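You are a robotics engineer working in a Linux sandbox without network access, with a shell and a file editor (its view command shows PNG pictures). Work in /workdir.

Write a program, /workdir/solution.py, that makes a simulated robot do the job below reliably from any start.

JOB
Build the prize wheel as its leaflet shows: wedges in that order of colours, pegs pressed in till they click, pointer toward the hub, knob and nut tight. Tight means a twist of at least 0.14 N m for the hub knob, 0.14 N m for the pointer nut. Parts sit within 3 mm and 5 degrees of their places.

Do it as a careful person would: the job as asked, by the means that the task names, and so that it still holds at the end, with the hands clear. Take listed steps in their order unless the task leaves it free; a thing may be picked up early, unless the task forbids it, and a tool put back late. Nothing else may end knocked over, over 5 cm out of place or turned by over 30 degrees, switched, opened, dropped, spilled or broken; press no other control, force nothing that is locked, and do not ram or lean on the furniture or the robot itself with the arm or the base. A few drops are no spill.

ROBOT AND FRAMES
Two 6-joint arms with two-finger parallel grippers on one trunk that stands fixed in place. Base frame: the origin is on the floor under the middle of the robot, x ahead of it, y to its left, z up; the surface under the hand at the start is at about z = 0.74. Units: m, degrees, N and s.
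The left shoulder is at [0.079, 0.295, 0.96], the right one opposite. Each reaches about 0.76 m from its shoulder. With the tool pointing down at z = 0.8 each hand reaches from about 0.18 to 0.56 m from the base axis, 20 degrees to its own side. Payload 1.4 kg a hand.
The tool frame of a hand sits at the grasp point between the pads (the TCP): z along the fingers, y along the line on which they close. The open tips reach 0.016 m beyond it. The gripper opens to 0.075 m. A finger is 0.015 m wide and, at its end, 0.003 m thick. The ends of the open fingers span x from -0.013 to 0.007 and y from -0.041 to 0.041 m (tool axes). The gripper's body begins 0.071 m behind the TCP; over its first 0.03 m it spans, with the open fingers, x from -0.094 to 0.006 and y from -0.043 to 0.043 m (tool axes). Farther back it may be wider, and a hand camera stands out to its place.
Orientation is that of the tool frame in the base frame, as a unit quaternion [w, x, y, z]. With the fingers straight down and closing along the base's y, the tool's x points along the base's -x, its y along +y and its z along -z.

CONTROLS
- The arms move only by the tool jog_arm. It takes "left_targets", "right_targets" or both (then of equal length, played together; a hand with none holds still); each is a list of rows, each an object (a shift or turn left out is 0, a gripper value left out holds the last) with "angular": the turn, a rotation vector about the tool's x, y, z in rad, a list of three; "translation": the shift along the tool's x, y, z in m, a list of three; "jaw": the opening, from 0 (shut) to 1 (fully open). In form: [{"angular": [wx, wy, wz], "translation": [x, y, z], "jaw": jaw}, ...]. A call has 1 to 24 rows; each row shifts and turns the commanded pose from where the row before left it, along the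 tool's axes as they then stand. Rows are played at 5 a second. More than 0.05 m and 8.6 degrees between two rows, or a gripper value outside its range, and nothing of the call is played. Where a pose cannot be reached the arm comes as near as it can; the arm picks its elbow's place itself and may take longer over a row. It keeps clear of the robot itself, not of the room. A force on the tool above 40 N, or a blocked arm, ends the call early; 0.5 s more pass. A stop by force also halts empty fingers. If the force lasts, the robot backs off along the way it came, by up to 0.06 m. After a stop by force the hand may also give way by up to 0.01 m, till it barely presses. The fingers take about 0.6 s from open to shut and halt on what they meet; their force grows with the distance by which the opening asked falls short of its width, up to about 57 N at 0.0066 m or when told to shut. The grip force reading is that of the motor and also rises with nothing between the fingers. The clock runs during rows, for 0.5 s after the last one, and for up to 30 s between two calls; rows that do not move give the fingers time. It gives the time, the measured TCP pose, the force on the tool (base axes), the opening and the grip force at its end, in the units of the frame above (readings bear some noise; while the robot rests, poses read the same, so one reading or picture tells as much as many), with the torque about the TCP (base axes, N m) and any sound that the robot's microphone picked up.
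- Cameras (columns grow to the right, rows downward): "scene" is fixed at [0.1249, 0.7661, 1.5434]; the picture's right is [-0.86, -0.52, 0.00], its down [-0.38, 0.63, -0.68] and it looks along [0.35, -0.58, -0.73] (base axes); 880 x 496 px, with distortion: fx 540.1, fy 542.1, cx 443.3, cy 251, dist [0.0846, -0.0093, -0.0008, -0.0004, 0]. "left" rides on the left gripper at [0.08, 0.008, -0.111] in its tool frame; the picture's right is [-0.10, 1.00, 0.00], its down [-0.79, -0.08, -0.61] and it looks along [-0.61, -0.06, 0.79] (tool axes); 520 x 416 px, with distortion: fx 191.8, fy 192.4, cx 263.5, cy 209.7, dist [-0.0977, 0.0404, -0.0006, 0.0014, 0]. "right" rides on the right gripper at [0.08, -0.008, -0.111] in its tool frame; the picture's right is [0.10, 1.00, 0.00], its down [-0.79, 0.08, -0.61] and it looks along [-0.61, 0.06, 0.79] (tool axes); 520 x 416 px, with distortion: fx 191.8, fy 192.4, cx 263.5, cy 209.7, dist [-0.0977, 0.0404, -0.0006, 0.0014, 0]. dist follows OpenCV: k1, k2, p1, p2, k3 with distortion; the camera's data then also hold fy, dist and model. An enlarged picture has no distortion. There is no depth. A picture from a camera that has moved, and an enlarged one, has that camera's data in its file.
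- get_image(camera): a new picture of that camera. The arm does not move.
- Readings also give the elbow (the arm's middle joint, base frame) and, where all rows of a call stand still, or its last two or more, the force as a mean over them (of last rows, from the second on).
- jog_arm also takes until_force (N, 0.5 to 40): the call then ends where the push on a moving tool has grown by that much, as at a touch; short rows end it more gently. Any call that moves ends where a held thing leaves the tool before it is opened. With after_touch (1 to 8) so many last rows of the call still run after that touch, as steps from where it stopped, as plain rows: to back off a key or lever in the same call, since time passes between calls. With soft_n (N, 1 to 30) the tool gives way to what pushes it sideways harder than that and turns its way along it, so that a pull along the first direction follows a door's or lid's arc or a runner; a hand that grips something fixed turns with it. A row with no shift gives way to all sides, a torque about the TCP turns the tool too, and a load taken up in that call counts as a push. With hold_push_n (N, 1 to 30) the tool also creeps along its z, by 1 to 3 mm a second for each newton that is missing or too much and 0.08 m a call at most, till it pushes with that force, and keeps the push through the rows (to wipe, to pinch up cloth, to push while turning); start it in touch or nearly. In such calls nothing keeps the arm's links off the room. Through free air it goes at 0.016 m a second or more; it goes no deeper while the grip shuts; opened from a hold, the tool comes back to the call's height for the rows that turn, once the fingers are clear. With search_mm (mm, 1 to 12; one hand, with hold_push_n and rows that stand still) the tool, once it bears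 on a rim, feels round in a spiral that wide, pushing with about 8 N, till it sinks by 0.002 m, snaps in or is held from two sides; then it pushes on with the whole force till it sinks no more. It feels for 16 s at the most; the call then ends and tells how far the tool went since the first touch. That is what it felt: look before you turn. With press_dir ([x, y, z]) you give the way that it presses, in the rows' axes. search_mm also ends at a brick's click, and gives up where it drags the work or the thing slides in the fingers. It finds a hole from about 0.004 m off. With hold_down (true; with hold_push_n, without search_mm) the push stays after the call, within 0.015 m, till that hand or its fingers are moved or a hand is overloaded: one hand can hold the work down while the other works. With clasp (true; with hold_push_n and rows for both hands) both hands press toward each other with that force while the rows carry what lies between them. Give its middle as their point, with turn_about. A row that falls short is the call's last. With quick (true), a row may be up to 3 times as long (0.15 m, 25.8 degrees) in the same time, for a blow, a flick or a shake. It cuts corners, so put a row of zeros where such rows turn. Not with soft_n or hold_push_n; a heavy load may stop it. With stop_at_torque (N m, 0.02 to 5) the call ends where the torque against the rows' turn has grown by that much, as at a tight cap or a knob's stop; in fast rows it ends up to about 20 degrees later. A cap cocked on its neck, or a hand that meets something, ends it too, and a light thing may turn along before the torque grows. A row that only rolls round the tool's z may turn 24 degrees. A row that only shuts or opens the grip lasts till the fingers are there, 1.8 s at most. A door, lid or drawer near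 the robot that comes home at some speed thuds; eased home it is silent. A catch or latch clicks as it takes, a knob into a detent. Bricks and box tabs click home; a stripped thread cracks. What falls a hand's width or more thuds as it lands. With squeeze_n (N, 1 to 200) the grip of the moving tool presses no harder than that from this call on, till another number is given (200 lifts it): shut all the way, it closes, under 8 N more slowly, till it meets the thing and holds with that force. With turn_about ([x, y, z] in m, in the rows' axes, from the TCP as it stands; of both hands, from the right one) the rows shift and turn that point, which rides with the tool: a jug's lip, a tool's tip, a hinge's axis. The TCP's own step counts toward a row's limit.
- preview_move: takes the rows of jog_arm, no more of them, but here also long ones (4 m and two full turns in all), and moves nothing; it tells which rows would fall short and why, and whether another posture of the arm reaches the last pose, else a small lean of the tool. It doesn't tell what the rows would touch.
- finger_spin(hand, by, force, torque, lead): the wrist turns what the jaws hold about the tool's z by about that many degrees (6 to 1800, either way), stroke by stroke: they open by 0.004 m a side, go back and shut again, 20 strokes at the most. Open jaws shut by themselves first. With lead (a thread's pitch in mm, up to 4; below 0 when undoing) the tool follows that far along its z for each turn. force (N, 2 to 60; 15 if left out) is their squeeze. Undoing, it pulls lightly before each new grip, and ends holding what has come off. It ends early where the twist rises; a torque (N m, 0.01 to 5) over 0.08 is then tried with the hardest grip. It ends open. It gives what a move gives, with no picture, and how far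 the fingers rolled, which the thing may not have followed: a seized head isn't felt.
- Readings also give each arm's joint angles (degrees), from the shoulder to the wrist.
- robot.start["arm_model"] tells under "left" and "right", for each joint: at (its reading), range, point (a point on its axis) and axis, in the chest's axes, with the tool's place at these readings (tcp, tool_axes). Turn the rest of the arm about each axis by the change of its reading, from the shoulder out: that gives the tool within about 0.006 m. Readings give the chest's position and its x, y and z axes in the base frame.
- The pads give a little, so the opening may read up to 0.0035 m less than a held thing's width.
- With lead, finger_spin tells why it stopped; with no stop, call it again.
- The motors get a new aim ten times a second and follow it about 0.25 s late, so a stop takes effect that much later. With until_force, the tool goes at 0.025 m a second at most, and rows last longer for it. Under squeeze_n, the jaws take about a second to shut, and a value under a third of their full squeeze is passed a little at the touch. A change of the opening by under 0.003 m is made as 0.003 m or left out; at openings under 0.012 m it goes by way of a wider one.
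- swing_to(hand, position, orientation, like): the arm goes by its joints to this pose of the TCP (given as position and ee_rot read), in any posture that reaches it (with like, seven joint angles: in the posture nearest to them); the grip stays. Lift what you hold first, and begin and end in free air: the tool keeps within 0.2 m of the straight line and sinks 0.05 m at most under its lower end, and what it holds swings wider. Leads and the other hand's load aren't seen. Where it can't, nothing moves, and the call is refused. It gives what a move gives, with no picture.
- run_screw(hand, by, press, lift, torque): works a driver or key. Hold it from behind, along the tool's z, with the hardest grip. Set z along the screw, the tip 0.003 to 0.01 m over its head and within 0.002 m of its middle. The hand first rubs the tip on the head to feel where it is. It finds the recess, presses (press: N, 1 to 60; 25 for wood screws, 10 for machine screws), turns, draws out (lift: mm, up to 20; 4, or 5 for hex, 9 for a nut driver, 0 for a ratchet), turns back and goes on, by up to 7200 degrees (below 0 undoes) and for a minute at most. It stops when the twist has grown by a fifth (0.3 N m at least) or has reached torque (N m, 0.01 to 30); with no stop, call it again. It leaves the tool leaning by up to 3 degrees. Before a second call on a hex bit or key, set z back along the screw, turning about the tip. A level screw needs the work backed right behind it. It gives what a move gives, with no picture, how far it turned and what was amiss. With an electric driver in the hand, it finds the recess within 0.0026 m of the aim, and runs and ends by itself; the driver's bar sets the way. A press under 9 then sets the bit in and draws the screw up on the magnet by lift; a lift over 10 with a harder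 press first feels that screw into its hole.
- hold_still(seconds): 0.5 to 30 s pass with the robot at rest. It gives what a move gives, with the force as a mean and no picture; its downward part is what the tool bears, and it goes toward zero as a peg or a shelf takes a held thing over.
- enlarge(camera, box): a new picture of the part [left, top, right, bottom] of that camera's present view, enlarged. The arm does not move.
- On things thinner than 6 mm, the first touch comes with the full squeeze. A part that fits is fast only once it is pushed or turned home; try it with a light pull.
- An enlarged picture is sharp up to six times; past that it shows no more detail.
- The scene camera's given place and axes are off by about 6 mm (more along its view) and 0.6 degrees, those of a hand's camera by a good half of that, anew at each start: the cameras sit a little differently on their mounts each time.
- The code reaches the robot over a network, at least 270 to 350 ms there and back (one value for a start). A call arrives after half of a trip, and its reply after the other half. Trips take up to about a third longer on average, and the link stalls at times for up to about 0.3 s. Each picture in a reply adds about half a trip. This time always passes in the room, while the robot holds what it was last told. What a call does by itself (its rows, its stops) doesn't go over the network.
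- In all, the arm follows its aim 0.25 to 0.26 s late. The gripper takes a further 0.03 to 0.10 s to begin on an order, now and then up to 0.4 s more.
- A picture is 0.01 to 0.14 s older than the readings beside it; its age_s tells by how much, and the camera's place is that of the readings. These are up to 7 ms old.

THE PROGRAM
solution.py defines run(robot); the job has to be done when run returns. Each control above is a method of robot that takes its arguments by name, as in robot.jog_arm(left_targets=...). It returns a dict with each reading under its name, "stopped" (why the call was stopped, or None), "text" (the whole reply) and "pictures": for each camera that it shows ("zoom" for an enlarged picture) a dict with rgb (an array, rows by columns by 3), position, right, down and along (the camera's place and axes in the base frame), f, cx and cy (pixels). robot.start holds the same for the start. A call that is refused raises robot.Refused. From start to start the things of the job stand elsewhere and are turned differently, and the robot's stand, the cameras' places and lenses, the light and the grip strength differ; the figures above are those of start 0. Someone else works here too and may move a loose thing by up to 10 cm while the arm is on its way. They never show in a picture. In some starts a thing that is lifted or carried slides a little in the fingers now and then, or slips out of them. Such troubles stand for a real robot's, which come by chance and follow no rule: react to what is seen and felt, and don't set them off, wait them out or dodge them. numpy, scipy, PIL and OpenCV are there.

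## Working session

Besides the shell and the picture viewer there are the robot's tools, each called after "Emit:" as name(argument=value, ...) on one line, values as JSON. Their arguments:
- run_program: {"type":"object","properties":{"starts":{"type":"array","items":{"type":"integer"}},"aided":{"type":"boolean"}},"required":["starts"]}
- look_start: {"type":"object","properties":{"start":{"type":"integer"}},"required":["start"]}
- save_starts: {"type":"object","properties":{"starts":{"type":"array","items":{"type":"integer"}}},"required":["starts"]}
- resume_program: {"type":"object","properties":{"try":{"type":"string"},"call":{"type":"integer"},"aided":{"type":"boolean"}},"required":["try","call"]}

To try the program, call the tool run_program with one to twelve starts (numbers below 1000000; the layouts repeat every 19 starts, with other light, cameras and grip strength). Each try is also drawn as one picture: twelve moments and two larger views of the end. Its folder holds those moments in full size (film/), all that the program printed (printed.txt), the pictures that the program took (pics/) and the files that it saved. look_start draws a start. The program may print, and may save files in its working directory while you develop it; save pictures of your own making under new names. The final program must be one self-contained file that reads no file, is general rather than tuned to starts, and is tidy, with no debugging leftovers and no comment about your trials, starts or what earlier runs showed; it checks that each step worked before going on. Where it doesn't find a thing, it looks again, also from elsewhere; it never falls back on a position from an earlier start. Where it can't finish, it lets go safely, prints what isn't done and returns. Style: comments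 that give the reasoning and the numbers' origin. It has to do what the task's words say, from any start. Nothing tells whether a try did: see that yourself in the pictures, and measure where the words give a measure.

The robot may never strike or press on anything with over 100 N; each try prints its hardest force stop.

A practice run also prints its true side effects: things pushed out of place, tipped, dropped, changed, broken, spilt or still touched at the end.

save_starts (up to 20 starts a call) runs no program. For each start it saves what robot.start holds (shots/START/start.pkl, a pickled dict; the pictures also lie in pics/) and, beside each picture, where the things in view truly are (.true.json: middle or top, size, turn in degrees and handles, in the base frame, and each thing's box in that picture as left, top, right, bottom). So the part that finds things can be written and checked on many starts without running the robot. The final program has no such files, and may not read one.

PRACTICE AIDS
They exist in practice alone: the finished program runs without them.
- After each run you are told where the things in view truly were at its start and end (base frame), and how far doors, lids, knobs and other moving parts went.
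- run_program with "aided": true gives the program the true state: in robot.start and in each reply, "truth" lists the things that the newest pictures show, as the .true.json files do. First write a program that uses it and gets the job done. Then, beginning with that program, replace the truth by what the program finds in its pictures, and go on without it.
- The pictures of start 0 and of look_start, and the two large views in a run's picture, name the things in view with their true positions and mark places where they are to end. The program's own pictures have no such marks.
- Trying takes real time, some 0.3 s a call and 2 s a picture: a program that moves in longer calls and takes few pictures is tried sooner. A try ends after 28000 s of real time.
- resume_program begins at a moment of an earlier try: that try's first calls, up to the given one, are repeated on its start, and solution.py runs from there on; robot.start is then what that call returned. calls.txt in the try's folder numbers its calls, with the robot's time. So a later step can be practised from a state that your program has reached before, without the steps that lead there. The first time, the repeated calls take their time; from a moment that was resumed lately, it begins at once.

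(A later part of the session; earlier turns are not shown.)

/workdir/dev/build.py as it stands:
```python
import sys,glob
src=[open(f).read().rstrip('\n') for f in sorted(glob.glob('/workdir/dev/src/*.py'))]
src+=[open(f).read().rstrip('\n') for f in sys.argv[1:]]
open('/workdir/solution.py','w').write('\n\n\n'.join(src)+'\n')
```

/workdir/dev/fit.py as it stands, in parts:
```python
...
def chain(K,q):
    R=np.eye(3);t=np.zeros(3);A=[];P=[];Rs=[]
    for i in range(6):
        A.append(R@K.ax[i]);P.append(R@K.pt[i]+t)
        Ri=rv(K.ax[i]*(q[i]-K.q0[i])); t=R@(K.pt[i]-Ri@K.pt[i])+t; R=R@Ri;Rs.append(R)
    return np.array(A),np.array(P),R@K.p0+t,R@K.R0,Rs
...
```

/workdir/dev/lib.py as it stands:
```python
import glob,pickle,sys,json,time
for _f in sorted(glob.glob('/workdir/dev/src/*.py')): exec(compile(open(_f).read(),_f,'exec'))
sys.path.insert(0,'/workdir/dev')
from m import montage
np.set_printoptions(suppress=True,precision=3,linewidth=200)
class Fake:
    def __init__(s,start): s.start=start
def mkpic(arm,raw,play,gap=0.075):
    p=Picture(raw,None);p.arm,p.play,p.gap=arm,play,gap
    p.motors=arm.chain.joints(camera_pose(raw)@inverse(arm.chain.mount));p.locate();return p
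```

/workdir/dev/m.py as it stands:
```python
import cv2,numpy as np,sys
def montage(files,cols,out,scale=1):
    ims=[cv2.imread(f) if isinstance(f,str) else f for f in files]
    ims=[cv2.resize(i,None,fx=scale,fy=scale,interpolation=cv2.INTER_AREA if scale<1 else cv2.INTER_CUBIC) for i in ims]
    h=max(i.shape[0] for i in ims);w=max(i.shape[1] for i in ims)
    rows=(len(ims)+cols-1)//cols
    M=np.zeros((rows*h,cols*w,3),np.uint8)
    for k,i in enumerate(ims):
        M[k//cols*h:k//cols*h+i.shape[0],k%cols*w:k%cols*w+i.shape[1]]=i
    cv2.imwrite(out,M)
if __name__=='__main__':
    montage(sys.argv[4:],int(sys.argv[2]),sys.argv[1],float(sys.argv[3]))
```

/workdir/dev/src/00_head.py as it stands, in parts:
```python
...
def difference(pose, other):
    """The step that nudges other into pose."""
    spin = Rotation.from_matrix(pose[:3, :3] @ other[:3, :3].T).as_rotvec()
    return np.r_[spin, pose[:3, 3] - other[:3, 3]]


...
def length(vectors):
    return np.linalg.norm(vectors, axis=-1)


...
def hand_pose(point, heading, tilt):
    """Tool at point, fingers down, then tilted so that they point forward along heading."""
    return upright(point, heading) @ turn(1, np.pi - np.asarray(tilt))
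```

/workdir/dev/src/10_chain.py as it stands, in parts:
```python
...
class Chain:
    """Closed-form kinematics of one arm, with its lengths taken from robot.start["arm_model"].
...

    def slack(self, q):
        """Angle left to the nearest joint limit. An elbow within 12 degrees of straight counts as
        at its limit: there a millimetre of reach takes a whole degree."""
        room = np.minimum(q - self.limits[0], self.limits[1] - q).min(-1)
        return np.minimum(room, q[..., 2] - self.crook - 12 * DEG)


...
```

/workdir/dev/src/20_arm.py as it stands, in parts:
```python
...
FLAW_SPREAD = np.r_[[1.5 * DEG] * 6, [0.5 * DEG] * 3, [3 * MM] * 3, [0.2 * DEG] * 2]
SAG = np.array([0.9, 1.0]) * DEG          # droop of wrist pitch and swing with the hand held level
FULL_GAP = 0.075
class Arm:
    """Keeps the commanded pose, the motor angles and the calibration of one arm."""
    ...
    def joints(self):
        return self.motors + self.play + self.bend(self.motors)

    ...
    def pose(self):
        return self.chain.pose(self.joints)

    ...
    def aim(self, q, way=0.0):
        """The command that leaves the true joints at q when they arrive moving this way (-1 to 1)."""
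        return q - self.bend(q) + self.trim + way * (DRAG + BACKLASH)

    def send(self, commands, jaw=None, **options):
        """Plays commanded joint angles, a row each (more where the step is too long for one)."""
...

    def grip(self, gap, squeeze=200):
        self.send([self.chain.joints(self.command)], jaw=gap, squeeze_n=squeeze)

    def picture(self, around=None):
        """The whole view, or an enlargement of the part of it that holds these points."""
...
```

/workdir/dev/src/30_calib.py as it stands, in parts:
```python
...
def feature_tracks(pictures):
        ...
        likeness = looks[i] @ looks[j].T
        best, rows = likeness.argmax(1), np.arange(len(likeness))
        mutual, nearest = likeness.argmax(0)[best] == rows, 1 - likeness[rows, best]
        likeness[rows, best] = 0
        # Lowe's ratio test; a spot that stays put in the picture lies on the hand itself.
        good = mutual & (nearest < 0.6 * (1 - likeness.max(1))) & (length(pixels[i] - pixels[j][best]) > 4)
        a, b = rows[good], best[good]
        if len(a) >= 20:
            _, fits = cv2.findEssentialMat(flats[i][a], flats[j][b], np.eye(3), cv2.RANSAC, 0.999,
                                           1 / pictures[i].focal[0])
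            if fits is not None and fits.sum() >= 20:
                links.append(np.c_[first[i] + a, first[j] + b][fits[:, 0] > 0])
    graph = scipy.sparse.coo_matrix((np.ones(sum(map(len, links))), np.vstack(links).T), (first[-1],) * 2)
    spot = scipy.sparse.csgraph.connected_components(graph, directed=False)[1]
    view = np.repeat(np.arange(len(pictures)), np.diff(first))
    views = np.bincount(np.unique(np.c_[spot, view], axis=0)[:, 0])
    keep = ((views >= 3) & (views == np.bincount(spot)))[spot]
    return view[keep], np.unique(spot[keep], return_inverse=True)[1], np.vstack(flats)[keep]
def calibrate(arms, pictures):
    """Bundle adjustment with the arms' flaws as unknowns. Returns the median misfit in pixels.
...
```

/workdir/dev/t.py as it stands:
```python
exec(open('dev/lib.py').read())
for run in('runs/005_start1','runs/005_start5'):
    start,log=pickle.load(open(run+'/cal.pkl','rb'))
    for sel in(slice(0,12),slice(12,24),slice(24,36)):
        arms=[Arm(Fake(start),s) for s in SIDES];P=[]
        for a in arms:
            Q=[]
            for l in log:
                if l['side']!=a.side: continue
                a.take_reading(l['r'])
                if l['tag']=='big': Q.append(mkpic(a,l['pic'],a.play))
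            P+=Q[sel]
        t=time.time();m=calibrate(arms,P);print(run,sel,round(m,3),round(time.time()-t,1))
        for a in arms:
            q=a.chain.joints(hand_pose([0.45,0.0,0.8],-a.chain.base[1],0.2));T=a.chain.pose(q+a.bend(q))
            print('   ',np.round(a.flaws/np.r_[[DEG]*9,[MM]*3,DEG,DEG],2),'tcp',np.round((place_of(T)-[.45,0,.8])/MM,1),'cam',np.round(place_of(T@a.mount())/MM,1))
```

View /workdir/dev/a.png

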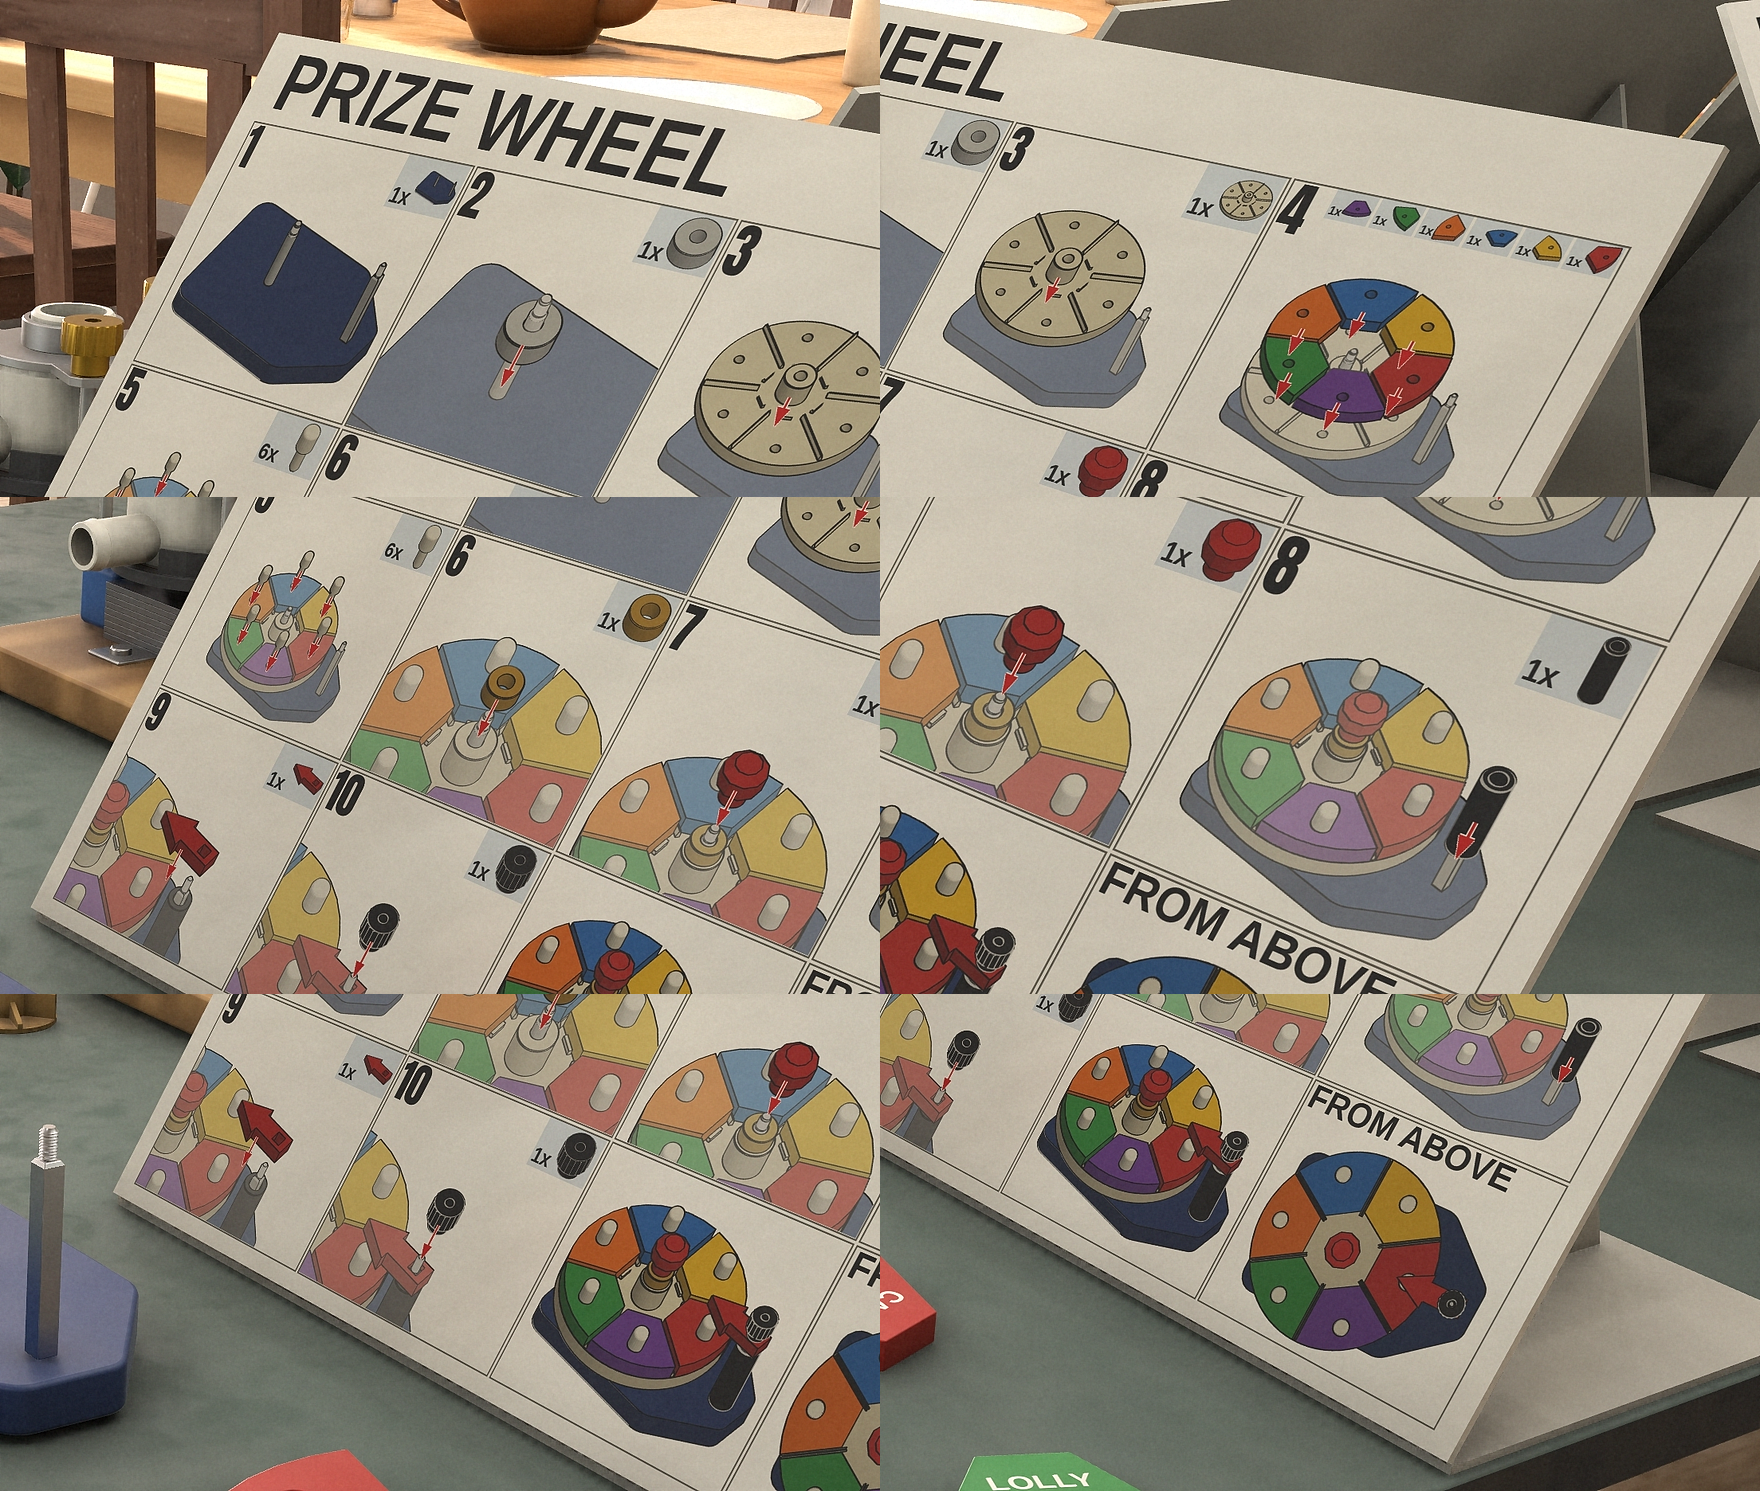

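```bash
cd /workdir; cat dev/lay.py | head -50; python3 dev/m.py dev/a.png 4 0.55 $(for s in $(seq 0 18); do echo shots/$s/pics/000_scene.png; done)
```

```text
import json,pickle,numpy as np
for s in range(19):
    T=json.load(open(f'shots/{s}/pics/000_scene.true.json'))['things']
    d=pickle.load(open(f'shots/{s}/start.pkl','rb'))
    o=f'{s:2d} sh_z={d["chest position"][2]:.3f} tz={T[0]["foot_top_z"][0]} '
    def dist(t): 
        c=t['centre'];return np.hypot(c[0]-.06,c[1]-.3),np.hypot(c[0]-.06,c[1]+.3)
    for t in T:
        if t['name'] in('wheel stand',): o+='stand(%.2f,%.2f,%d) L%.2f R%.2f '%(*t['centre'][:2],t['yaw'],*dist(t))
        if t['name'] in('wheel disc',): o+='disc(%.2f,%.2f) L%.2f '%(*t['centre'][:2],dist(t)[0])
    o+='wedgeR '+' '.join('%.2f'%dist(t)[1] for t in T if t['name']=='prize wedge')
    o+=' small '+' '.join('%s%.2f'%(t['name'].split()[-1][:2],min(dist(t))) for t in T if t['name'] not in('prize wedge','wheel stand','wheel disc'))
    print(o,len(T))
    p=d['pictures']
    print('     cam',p['scene']['position'],p['scene']['f'],'hand f',p['left']['f'],p['right']['f'],p['left']['cx'],p['left']['cy'],p['left']['dist'][:2],p['left']['rgb'].shape, set(t['tilt'] for t in T))
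```

View /workdir/dev/a.png

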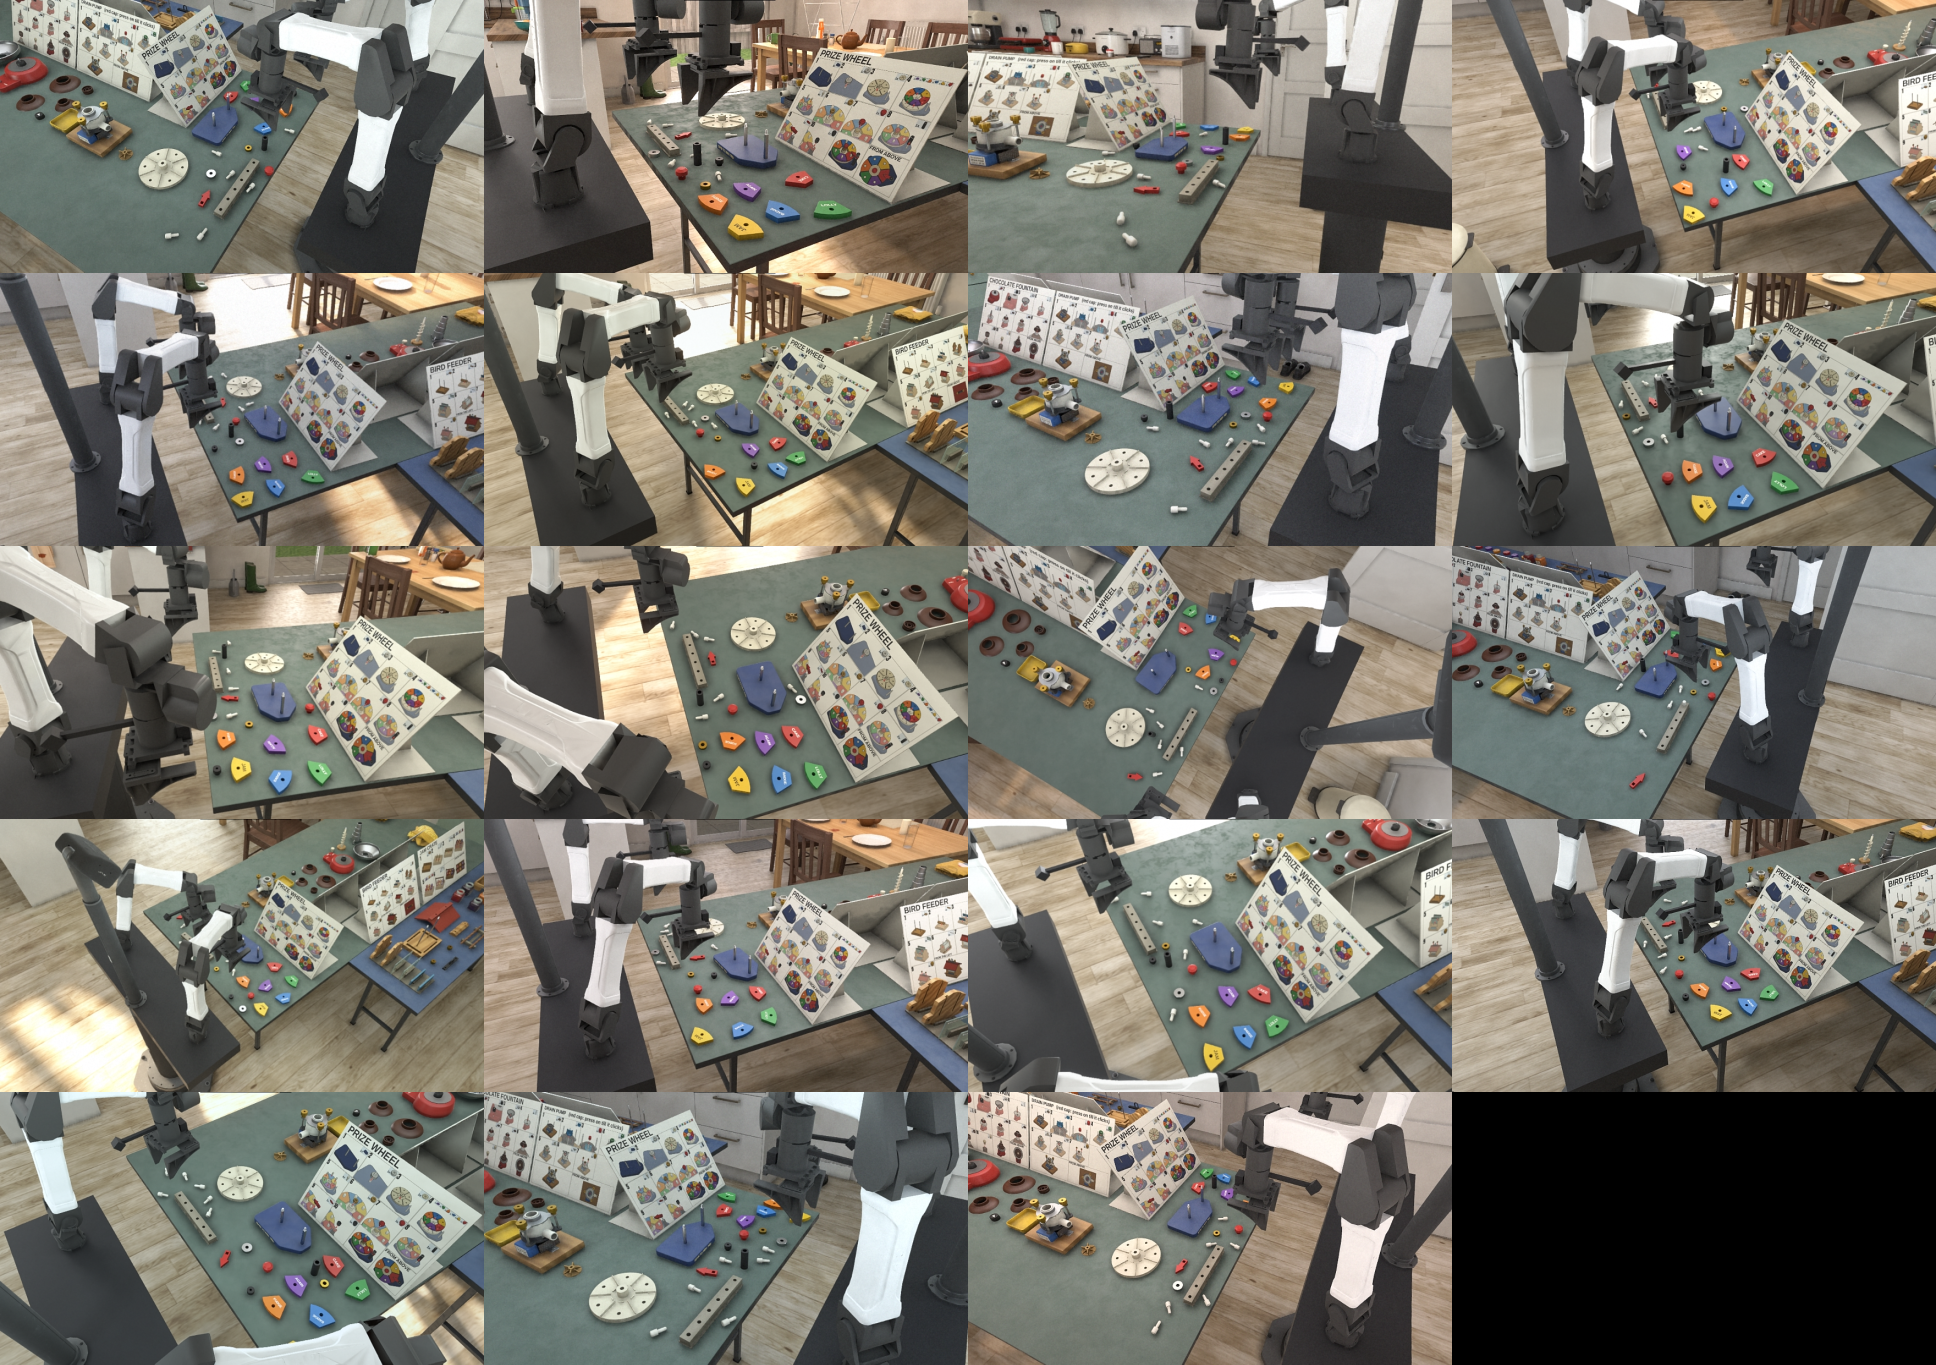

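```bash
cd /workdir; cat > dev/t2.py <<'E'
import json,numpy as np,cv2,glob
ims=[]
allp=[]
for s in range(19):
    T={}
    for f in glob.glob(f'shots/{s}/pics/*.true.json'):
        for t in json.load(open(f))['things']: T[(t['name'],tuple(t['centre']))]=t
    im=np.full((300,480,3),255,np.uint8);k=400
    P=lambda x,y:(int((0.7-y)*k),int((0.9-x)*k))
    for y in(-.3,.3):
        for r,c in((0.46,(0,180,0)),(0.58,(0,180,180)),(0.66,(0,0,255))): cv2.circle(im,P(0.06,y),int(r*k),c,1)
    for t in T.values():
        x,y,_=t['centre'];a,b,c=t['size'];allp.append((x,y))
        if t['name']=='wheel peg':a=c
        yaw=np.radians(t['yaw']);R=np.array([[np.cos(yaw),-np.sin(yaw)],[np.sin(yaw),np.cos(yaw)]])
        q=np.array([[1,1],[1,-1],[-1,-1],[-1,1]])*[a/2,b/2]@R.T+[x,y]
        if a==b: cv2.circle(im,P(x,y),int(a/2*k),(0,0,0),1)
        else: cv2.polylines(im,[np.array([P(*v) for v in q])],True,(0,0,0),1)
    cv2.putText(im,str(s),(5,20),0,.7,(0,0,0),2);cv2.rectangle(im,(0,0),(479,299),(0,0,0));ims.append(im)
ims.append(ims[0]*0)
cv2.imwrite('dev/a.png',np.vstack([np.hstack(ims[i:i+4]) for i in range(0,20,4)]))
print(np.min(allp,0),np.max(allp,0))
E
python3 dev/t2.py
```

```text
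[ 0.301 -0.399] [0.737 0.576]
```

View /workdir/dev/a.png

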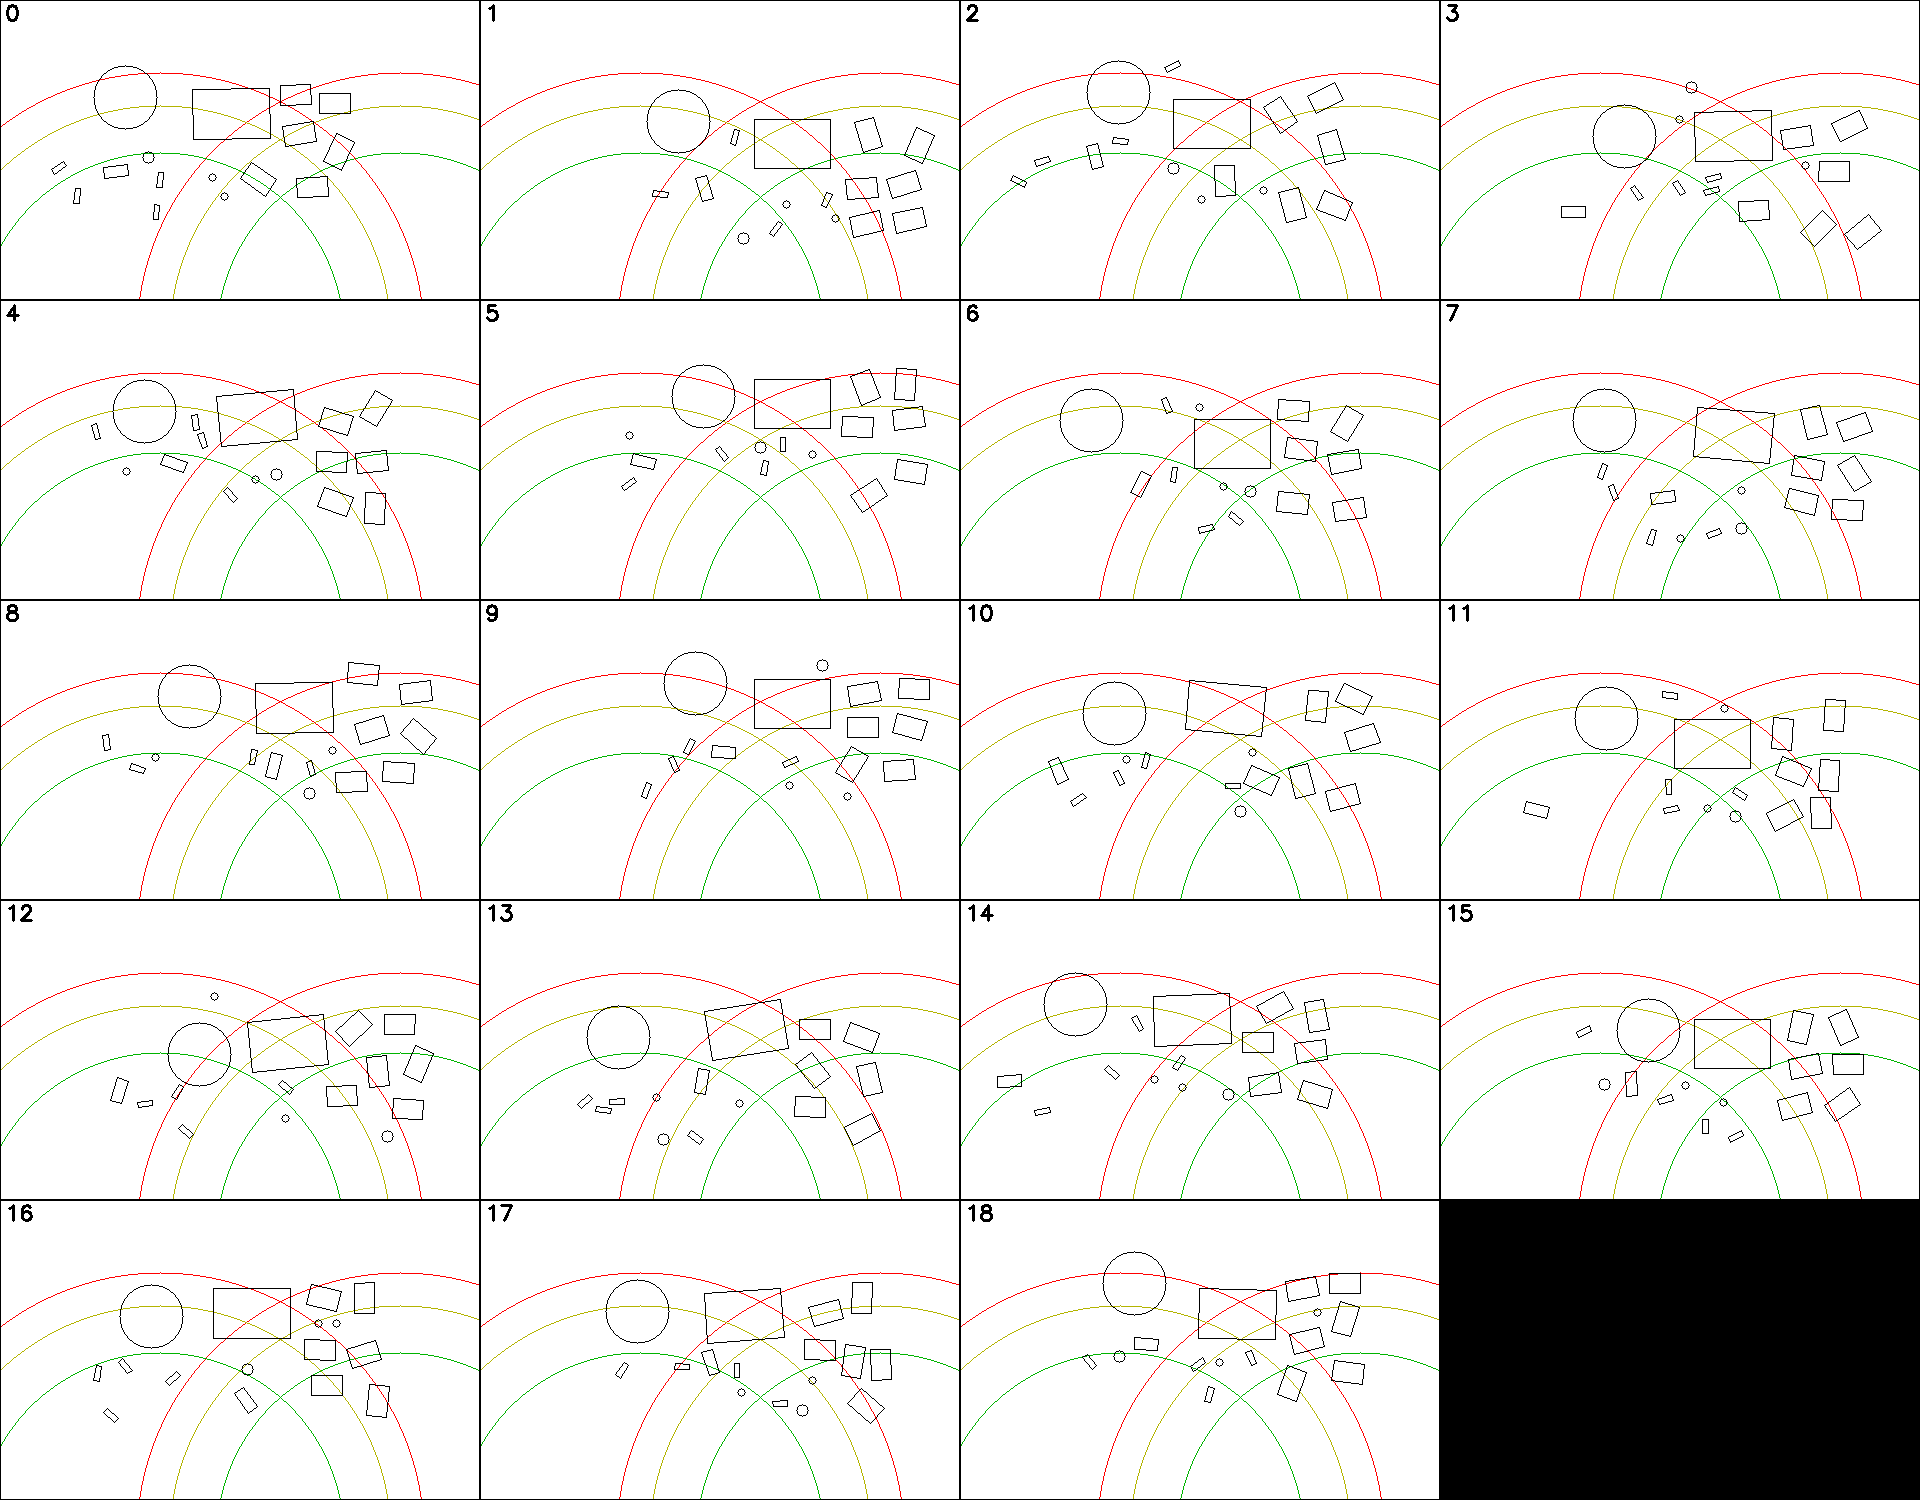

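```bash
cd /workdir; python3 - <<'E'
import re
p='dev/src/30_calib.py';s=open(p).read()
s=s.replace("""cv2.RANSAC, 0.999,
                                           1 / pictures[i].focal[0])""","""cv2.RANSAC, 0.99,
                                           1 / pictures[i].focal[0], 40)""")
open(p,'w').write(s)
p='dev/src/20_arm.py';s=open(p).read()
s=s.replace("SAG = np.array([0.9, 1.0])","SAG = np.array([0.5, 0.75])")
open(p,'w').write(s)
E
timeout 500 python3 -u dev/t.py
```

```text
runs/005_start1 slice(0, 12, None) 0.204 5.1
    [-0.2   1.01  0.17  1.45 -0.46 -2.53  0.26  0.04 -0.37  0.63  1.85 -2.2  -0.11 -0.07] tcp [-9.  4. -9.] cam [348.9  35.9 890.4]
    [-0.69  0.5   0.75  1.02 -1.87 -0.65 -0.14 -0.03  0.04 -2.03  1.38 -1.12 -0.01 -0.05] tcp [-7.8 -6.7 -7. ] cam [354.5 -47.2 892. ]
runs/005_start1 slice(12, 24, None) 0.207 4.1
    [-0.14  0.71  0.22  1.51 -0.4  -2.47  0.26  0.1  -0.28  0.12  2.37 -1.45 -0.03 -0.1 ] tcp [-8.6  4.1 -6.8] cam [349.9  35.4 892.2]
    [-0.82  0.43  0.73  1.11 -1.75 -0.67 -0.24  0.03  0.08 -2.03  1.99 -1.05 -0.17  0.06] tcp [-6.9 -7.9 -6.4] cam [355.5 -47.8 892.9]
runs/005_start1 slice(24, 36, None) 0.236 4.3
    [-0.08  0.93  0.19  1.47 -0.36 -2.5   0.15  0.1  -0.32  0.63  1.44 -0.86  0.13  0.08] tcp [-8.7  4.7 -8.4] cam [350.   36.3 889.8]
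    [-0.59  1.04  0.28  1.14 -1.66 -0.65 -0.18  0.09  0.16 -2.4   1.55 -2.08 -0.06  0.18] tcp [-7.5 -6.3 -9.4] cam [354.4 -47.  890.6]
runs/005_start5 slice(0, 12, None) 0.228 5.1
    [-0.27  1.06 -0.88 -0.16 -0.62 -1.07 -0.21  0.14 -0.11  0.83 -1.21 -1.25  0.05  0.13] tcp [ 0.9 -2.5 -4.9] cam [354.5  34.3 887.5]
    [ 0.17  0.66 -0.21 -0.72  0.97 -0.41 -0.07  0.37  0.36 -1.88  1.26  2.66 -0.08  0.07] tcp [ 2.4 -0.1 -4.6] cam [360.1 -37.3 886.6]
runs/005_start5 slice(12, 24, None) 0.242 5.3
    [-0.37  1.02 -0.75 -0.33 -0.5  -1.06 -0.19  0.22 -0.05  0.81 -1.73 -1.25 -0.04 -0.12] tcp [ 0.3 -3.5 -5.2] cam [353.7  33.8 886.8]
    [ 0.23  0.57  0.09 -1.08  1.12 -0.34 -0.02  0.39  0.4  -1.94  1.16  1.9   0.06 -0.28] tcp [ 2.4  0.1 -5. ] cam [359.2 -37.3 886.2]
runs/005_start5 slice(24, 36, None) 0.236 5.2
    [-0.24  0.96 -0.64 -0.3  -0.62 -0.94 -0.26  0.15 -0.11  1.24 -2.59 -0.26 -0.01  0.17] tcp [ 0.8 -2.  -5.1] cam [354.5  35.5 885.7]
    [ 0.27  0.87  0.09 -1.35  1.12 -0.34 -0.1   0.36  0.33 -1.44  1.02  1.99  0.25  0.04] tcp [ 2.3  0.4 -7.5] cam [359.  -36.5 883.7]
```

```bash
cd /workdir; python3 - <<'E'
p='dev/src/20_arm.py';s=open(p).read()
s=s.replace('''    def grip(self, gap, squeeze=200):''','''    def sweep(self, waypoints, jaw=None):
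        """Through these true joint angles at travelling speed."""
        commands = [self.chain.joints(self.command)]
        for q in waypoints:
            way = np.clip((q - self.joints) / (2 * DEG), -1, 1) if q is waypoints[-1] else 0.0
            commands += list(self.chain.steps(commands[-1], self.aim(q, way), 45 * MM))
        return self.send(commands[1:], jaw)

    def grip(self, gap, squeeze=200):''')
open(p,'w').write(s)
p='dev/src/10_chain.py';s=open(p).read()
s=s.replace('''    def slack(self, q):''','''    def steps(self, start, end, stride):
        """Joint angles along the way, at most stride apart (a turn of 8 degrees counts as 45 mm)."""
        poses = self.pose(np.linspace(start, end, 9))
        moves = np.array([difference(b, a) for a, b in zip(poses, poses[1:])])
        far = 8 * max(length(moves[:, 3:]).max(), length(moves[:, :3]).max() * 45 * MM / (8 * DEG))
        return np.linspace(start, end, int(far / stride) + 2)[1:]

    def slack(self, q):''')
open(p,'w').write(s)
E
cat > dev/spy.py <<'E'
import pickle, time, os
np.set_printoptions(suppress=True, precision=3, linewidth=220)
class Spy:
    """dev wrapper: counts calls"""
    def __init__(s, robot, n=0):
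        s.robot = robot; s.start = robot.start; s.Refused = robot.Refused; s.n = n; s.truth = None; s.spent = 0
    def __getattr__(s, name):
        if name.startswith('__') or name == 'robot': raise AttributeError(name)
        f = getattr(s.robot, name)
        def call(**kw):
            s.n += 1; t = time.time()
            r = f(**kw); s.spent += time.time() - t
            if 'truth' in r: s.truth = r['truth']
            return r
        return call
    def __getstate__(s): return {'n': s.n, 'start': s.start, 'spent': s.spent}
    def __setstate__(s, d): s.__dict__.update(d)
class _P(pickle.Pickler):
    def reducer_override(s, o):
        if isinstance(o, type) and o.__name__ in globals() and globals()[o.__name__] is o: return (eval, ('NAMES[%r]' % o.__name__,))
        return NotImplemented
def save(name, obj):
    with open(name, 'wb') as f: _P(f).dump(obj)
def load(name):
    import builtins; builtins.NAMES = globals()
    with open(name, 'rb') as f: return pickle.load(f)
E
cat >> dev/lib.py <<'E'
exec(open('/workdir/dev/spy.py').read())
E
cat > dev/x1.py <<'E'
SURVEY = [(0.30, 0.50, 0.98, 30, 0), (0.42, 0.50, 0.93, -20, 15), (0.50, 0.42, 0.96, 25, 25),
          (0.36, 0.33, 0.93, 0, -15), (0.40, 0.25, 1.04, -60, 10), (0.50, 0.25, 0.93, 0, 15),
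          (0.30, 0.17, 0.97, 50, 5), (0.50, 0.10, 0.97, -10, 30), (0.38, 0.08, 0.93, -100, -15),
          (0.45, -0.05, 0.98, 0, 25), (0.34, 0.0, 1.02, -30, 0), (0.26, 0.30, 0.95, 0, 35)]
def park(a):
    s = 1 if a.side == 'left' else -1
    a.sweep([a.chain.joints(hand_pose([0.25, 0.42 * s, 0.99], 0.3 * s, 0))])
def run(robot):
    robot = Spy(robot); t0 = time.time()
    arms = [Arm(robot, s) for s in SIDES]; P = []
    park(arms[1])
    for a in arms:
        s = 1 if a.side == 'left' else -1
        for x, y, z, h, t in SURVEY:
            q = a.chain.joints(hand_pose([x, y * s, z], h * s * DEG, t * DEG))
            a.sweep([q]); P.append(a.picture())
            print(a.side, 'slack %.0f' % (a.chain.slack(q) / DEG), (a.joints - q) / DEG, (a.motors - a.chain.joints(a.command)) / DEG, a.reply['stopped'])
        park(a)
    print('survey', time.time() - t0)
    print(calibrate(arms, P), time.time() - t0, robot.n)
    print(os.getcwd(), os.path.exists('/workdir/dev/lib.py'))
    save('survey.pkl', (robot, arms, P))
E
python3 dev/build.py dev/spy.py dev/x1.py; cat > dev/t.py <<'E'
exec(open('dev/lib.py').read());exec(open('dev/x1.py').read())
st=pickle.load(open('shots/0/start.pkl','rb'))
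for side,s in(('left',1),('right',-1)):
    c=Chain(st,side);print(c.limits/DEG)
    for x,y,z,h,t in SURVEY:
        q=c.joints(hand_pose([x,y*s,z],h*s*DEG,t*DEG));print(q/DEG,c.slack(q)/DEG)
E
python3 dev/t.py
```

```text
[[-173.  -88.    2.  -88.  -88. -118.]
 [ 148.  118.  175.   88.   88.  118.]]
[38.607 18.514 82.988 78.498  0.     8.607] 9.501737404884782
[29.121 28.737 78.797 62.52  11.285 48.135] 25.480247684878204
[14.568 27.781 75.301 52.281 -4.389 -9.473] 35.718759463840904
[ 4.452 31.018 80.843 83.096 -1.151  4.301] 4.90409668024355
[-10.205  18.396  68.205  86.906   7.621  49.362] 1.0942446683102827
[-6.491 34.883 69.573 60.636 -1.677 -6.272] 27.36384210765562
[-22.55    1.375 104.764  72.358  -4.769 -72.487] 15.642237564747173
[-25.912  29.975  71.058  49.927  -7.879 -13.869] 38.073158786578645
[-44.922  40.061  65.902  82.758 -12.252  54.141] 5.24208502034843
[-44.231  60.475  13.778  87.271 -17.145 -41.422] -12.0
[-45.36   55.225  13.778 110.997  -0.    -15.36 ] -22.99705007399625
[  0.003 -41.161 141.9    44.261   0.002   0.003] 33.099945902242084
[[-148.  -88.    2.  -88.  -88. -118.]
 [ 173.  118.  175.   88.   88.  118.]]
[-38.593  18.467  83.041  78.492  -0.     -8.593] 9.507810600776601
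[-29.106  28.705  78.836  62.51  -11.283 -48.121] 25.490223628484102
[-14.549  27.743  75.351  52.271   4.396   9.49 ] 35.72854141748388
[-4.432 30.995 80.866 83.097  1.146 -4.282] 4.902965286062721
[ 10.226  18.394  68.202  86.908  -7.619 -49.341] 1.0920525917566308
[ 6.509 34.861 69.598 60.633  1.681  6.289] 27.366784110338603
[ 22.59    1.366 104.764  72.37    4.77   72.527] 15.629685527659806
[25.929 29.968 71.061 49.933  7.887 13.884] 38.06747758446599
[ 44.934  40.092  65.836  82.794  12.25  -54.128] 5.205564992946969
[44.245 60.479 13.765 87.285 17.15  41.436] -12.0
[ 45.37   55.229  13.765 111.006   0.     15.37 ] -23.006070279247155
[  0.052 -41.178 141.898  44.28    0.03    0.042] 33.10150657469486
```

```bash
cd /workdir; python3 - <<'E'
p='dev/x1.py';s=open(p).read()
s=s.replace("(0.45, -0.05, 0.98, 0, 25), (0.34, 0.0, 1.02, -30, 0)","(0.46, -0.02, 0.96, -15, 35), (0.32, 0.05, 1.0, -20, 15)").replace("(0.40, 0.25, 1.04, -60, 10)","(0.40, 0.25, 1.03, -55, 20)")
open(p,'w').write(s)
E
python3 dev/t.py | head -14; python3 dev/build.py dev/spy.py dev/x1.py
```

```text
[[-173.  -88.    2.  -88.  -88. -118.]
 [ 148.  118.  175.   88.   88.  118.]]
[38.607 18.514 82.988 78.498  0.     8.607] 9.501737404884782
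[29.121 28.737 78.797 62.52  11.285 48.135] 25.480247684878204
[14.568 27.781 75.301 52.281 -4.389 -9.473] 35.718759463840904
[ 4.452 31.018 80.843 83.096 -1.151  4.301] 4.90409668024355
[-6.421 10.767 80.655 75.039 14.861 46.805] 12.96119866164948
[-6.491 34.883 69.573 60.636 -1.677 -6.272] 27.36384210765562
[-22.55    1.375 104.764  72.358  -4.769 -72.487] 15.642237564747173
[-25.912  29.975  71.058  49.927  -7.879 -13.869] 38.073158786578645
[-44.922  40.061  65.902  82.758 -12.252  54.141] 5.24208502034843
[-41.645  33.835  68.818  45.307 -14.906 -22.343] 42.69329547612857
[-43.924  15.845  81.105  69.287  -6.025 -23.196] 18.712875519428472
[  0.003 -41.161 141.9    44.261   0.002   0.003] 33.099945902242084
```

Emit:
run_program(starts=[1])

```text
start 1: the program ran to its end; ended at 77 s after 51 calls; force stops 0; side effects: none; picture: runs/011_start1/film.png
truly, at the start (base frame, m): wheel stand middle [0.54, -0.081, 0.79], turned -90.0 degrees; thrust bearing middle [0.303, 0.042, 0.746], turned 5.0 degrees; wheel disc middle [0.596, 0.203, 0.756], turned 154.0 degrees; prize wedge middle [0.563, -0.271, 0.746], turned 106.0 degrees; prize wedge middle [0.349, -0.373, 0.746], turned 12.0 degrees; prize wedge middle [0.439, -0.36, 0.746], turned 18.0 degrees; prize wedge middle [0.34, -0.266, 0.746], turned -167.0 degrees; prize wedge middle [0.536, -0.399, 0.746], turned -113.0 degrees; prize wedge middle [0.429, -0.255, 0.746], turned -175.0 degrees; hub collar middle [0.355, -0.189, 0.745], turned 147.0 degrees; pointer post middle [0.388, -0.066, 0.77], turned 37.0 degrees; pointer middle [0.429, 0.139, 0.745], turned -164.0 degrees; wheel peg middle [0.327, -0.04, 0.747], turned 144.0 degrees; wheel peg middle [0.557, 0.063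, 0.747], turned 164.0 degrees; wheel peg middle [0.414, 0.249, 0.747], turned 85.0 degrees; wheel peg middle [0.4, -0.167, 0.747], turned 159.0 degrees
truly, at the end (base frame, m): wheel stand middle [0.54, -0.081, 0.79], turned -90.0 degrees; thrust bearing middle [0.303, 0.042, 0.746], turned 5.0 degrees; wheel disc middle [0.596, 0.203, 0.756], turned 154.0 degrees; prize wedge middle [0.563, -0.271, 0.746], turned 106.0 degrees; prize wedge middle [0.349, -0.373, 0.746], turned 12.0 degrees; prize wedge middle [0.439, -0.36, 0.746], turned 18.0 degrees; prize wedge middle [0.34, -0.266, 0.746], turned -167.0 degrees; prize wedge middle [0.536, -0.399, 0.746], turned -113.0 degrees; prize wedge middle [0.429, -0.255, 0.746], turned -175.0 degrees; hub collar middle [0.355, -0.189, 0.745], turned 147.0 degrees; pointer post middle [0.388, -0.066, 0.77], turned 37.0 degrees; pointer middle [0.429, 0.139, 0.745], turned -164.0 degrees; wheel peg middle [0.327, -0.04, 0.747], turned 144.0 degrees; wheel peg middle [0.557, 0.063, 0.747], turned 164.0 degrees; wheel peg middle [0.414, 0.249, 0.747], turned 85.0 degrees; wheel peg middle [0.4, -0.167, 0.747], turned 159.0 degrees
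] [ 0.411 -0.811  0.524  0.652 -0.286 -0.336] None
left slack 36 [-0.022  0.505  0.26   0.059 -0.007  0.023] [0.258 0.688 0.68  0.393 0.412 0.403] None
left slack 5 [-0.035  0.061 -0.297  0.259  0.13  -0.321] [ 0.245 -0.489 -0.717 -0.069 -0.288 -0.701] None
left slack 13 [ 0.033  0.274  0.012  0.407  0.017 -0.106] [ 0.313  0.824  0.003  0.741 -0.399 -0.486] None
left slack 27 [ 0.023 -0.015  0.254 -0.185  0.034 -0.082] [-0.094 -0.565  0.674  0.144  0.454  0.298] None
left slack 16 [-0.119  0.082  0.352 -0.331 -0.025 -0.187] [ 0.161  0.632 -0.068 -0.66   0.394  0.193] None
left slack 38 [-0.043 -0.434  0.655 -0.07  -0.178  0.007] [ 0.237 -0.984  1.075  0.259  0.238 -0.373] None
left slack 5 [-0.007  0.247 -0.591  0.357  0.334 -0.084] [ 0.273 -0.303 -0.171  0.028  0.756 -0.464] None
left slack 43 [ 0.006  0.563 -0.033  0.215  0.015 -0.136] [-0.274  1.113 -0.453  0.548  0.432  0.244] None
left slack 19 [-0.224  0.073 -0.045 -0.075 -0.026 -0.082] [ 0.056  0.623 -0.465 -0.406 -0.446  0.031] None
left slack 33 [-1.333  1.876 -2.221  1.111 -0.021 -0.636] [-1.613  2.426 -2.641  1.444 -0.441 -1.016] None
right slack 10 [ 0.036  0.093  0.09  -0.197  0.138 -0.015] [ 0.316 -0.457  0.51  -0.266  0.134 -0.395] None
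right slack 26 [-0.105 -0.016  0.012  0.289 -0.037  0.076] [-0.385 -0.566  0.432  0.621  0.38   0.456] None
right slack 36 [-0.081  0.598 -0.1    0.193 -0.167 -0.006] [-0.361  0.847  0.32   0.527 -0.588 -0.386] None
right slack 5 [ 0.004  0.055 -0.334  0.172 -0.118  0.146] [-0.276 -0.495 -0.754 -0.157  0.301  0.526] None
right slack 13 [ 0.263  0.348 -0.447  0.521  0.086  0.26 ] [-0.017  0.898 -0.492  0.853  0.504  0.64 ] None
right slack 27 [ 0.13  -0.426  0.68  -0.247 -0.254 -0.173] [ 0.034 -0.976  1.1    0.082 -0.676 -0.553] None
right slack 16 [ 0.153  0.384 -0.388  0.165 -0.143  0.147] [-0.127  0.934 -0.808 -0.164 -0.564 -0.233] None
right slack 38 [ 0.007 -0.2    0.382 -0.231  0.162  0.188] [-0.273 -0.75   0.802  0.096 -0.255  0.568] None
right slack 5 [-0.024 -0.13  -0.354  0.198 -0.296  0.013] [-0.304 -0.68   0.066 -0.134 -0.717  0.393] None
right slack 43 [-0.286  0.472 -0.359  0.351 -0.102 -0.279] [-0.006  1.022 -0.779  0.682 -0.521 -0.659] None
right slack 19 [-0.136  0.391 -0.397  0.141 -0.378 -0.429] [-0.416  0.941 -0.817 -0.189  0.038 -0.628] None
right slack 33 [ 1.598  1.454 -1.856  0.762  0.192  0.953] [ 1.878  2.004 -2.276  1.093  0.613  1.333] None
survey 55.32465195655823
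0.21137951228781662 60.49755859375 51
/workdir/runs/011_start1 True
```

```bash
cd /workdir; python3 dev/m.py dev/a.png 4 0.95 $(ls runs/011_start1/pics/*.png | grep -v 000_ | sed -n '1,2p;4,9p;13,20p')
```

```text
(no output)
```

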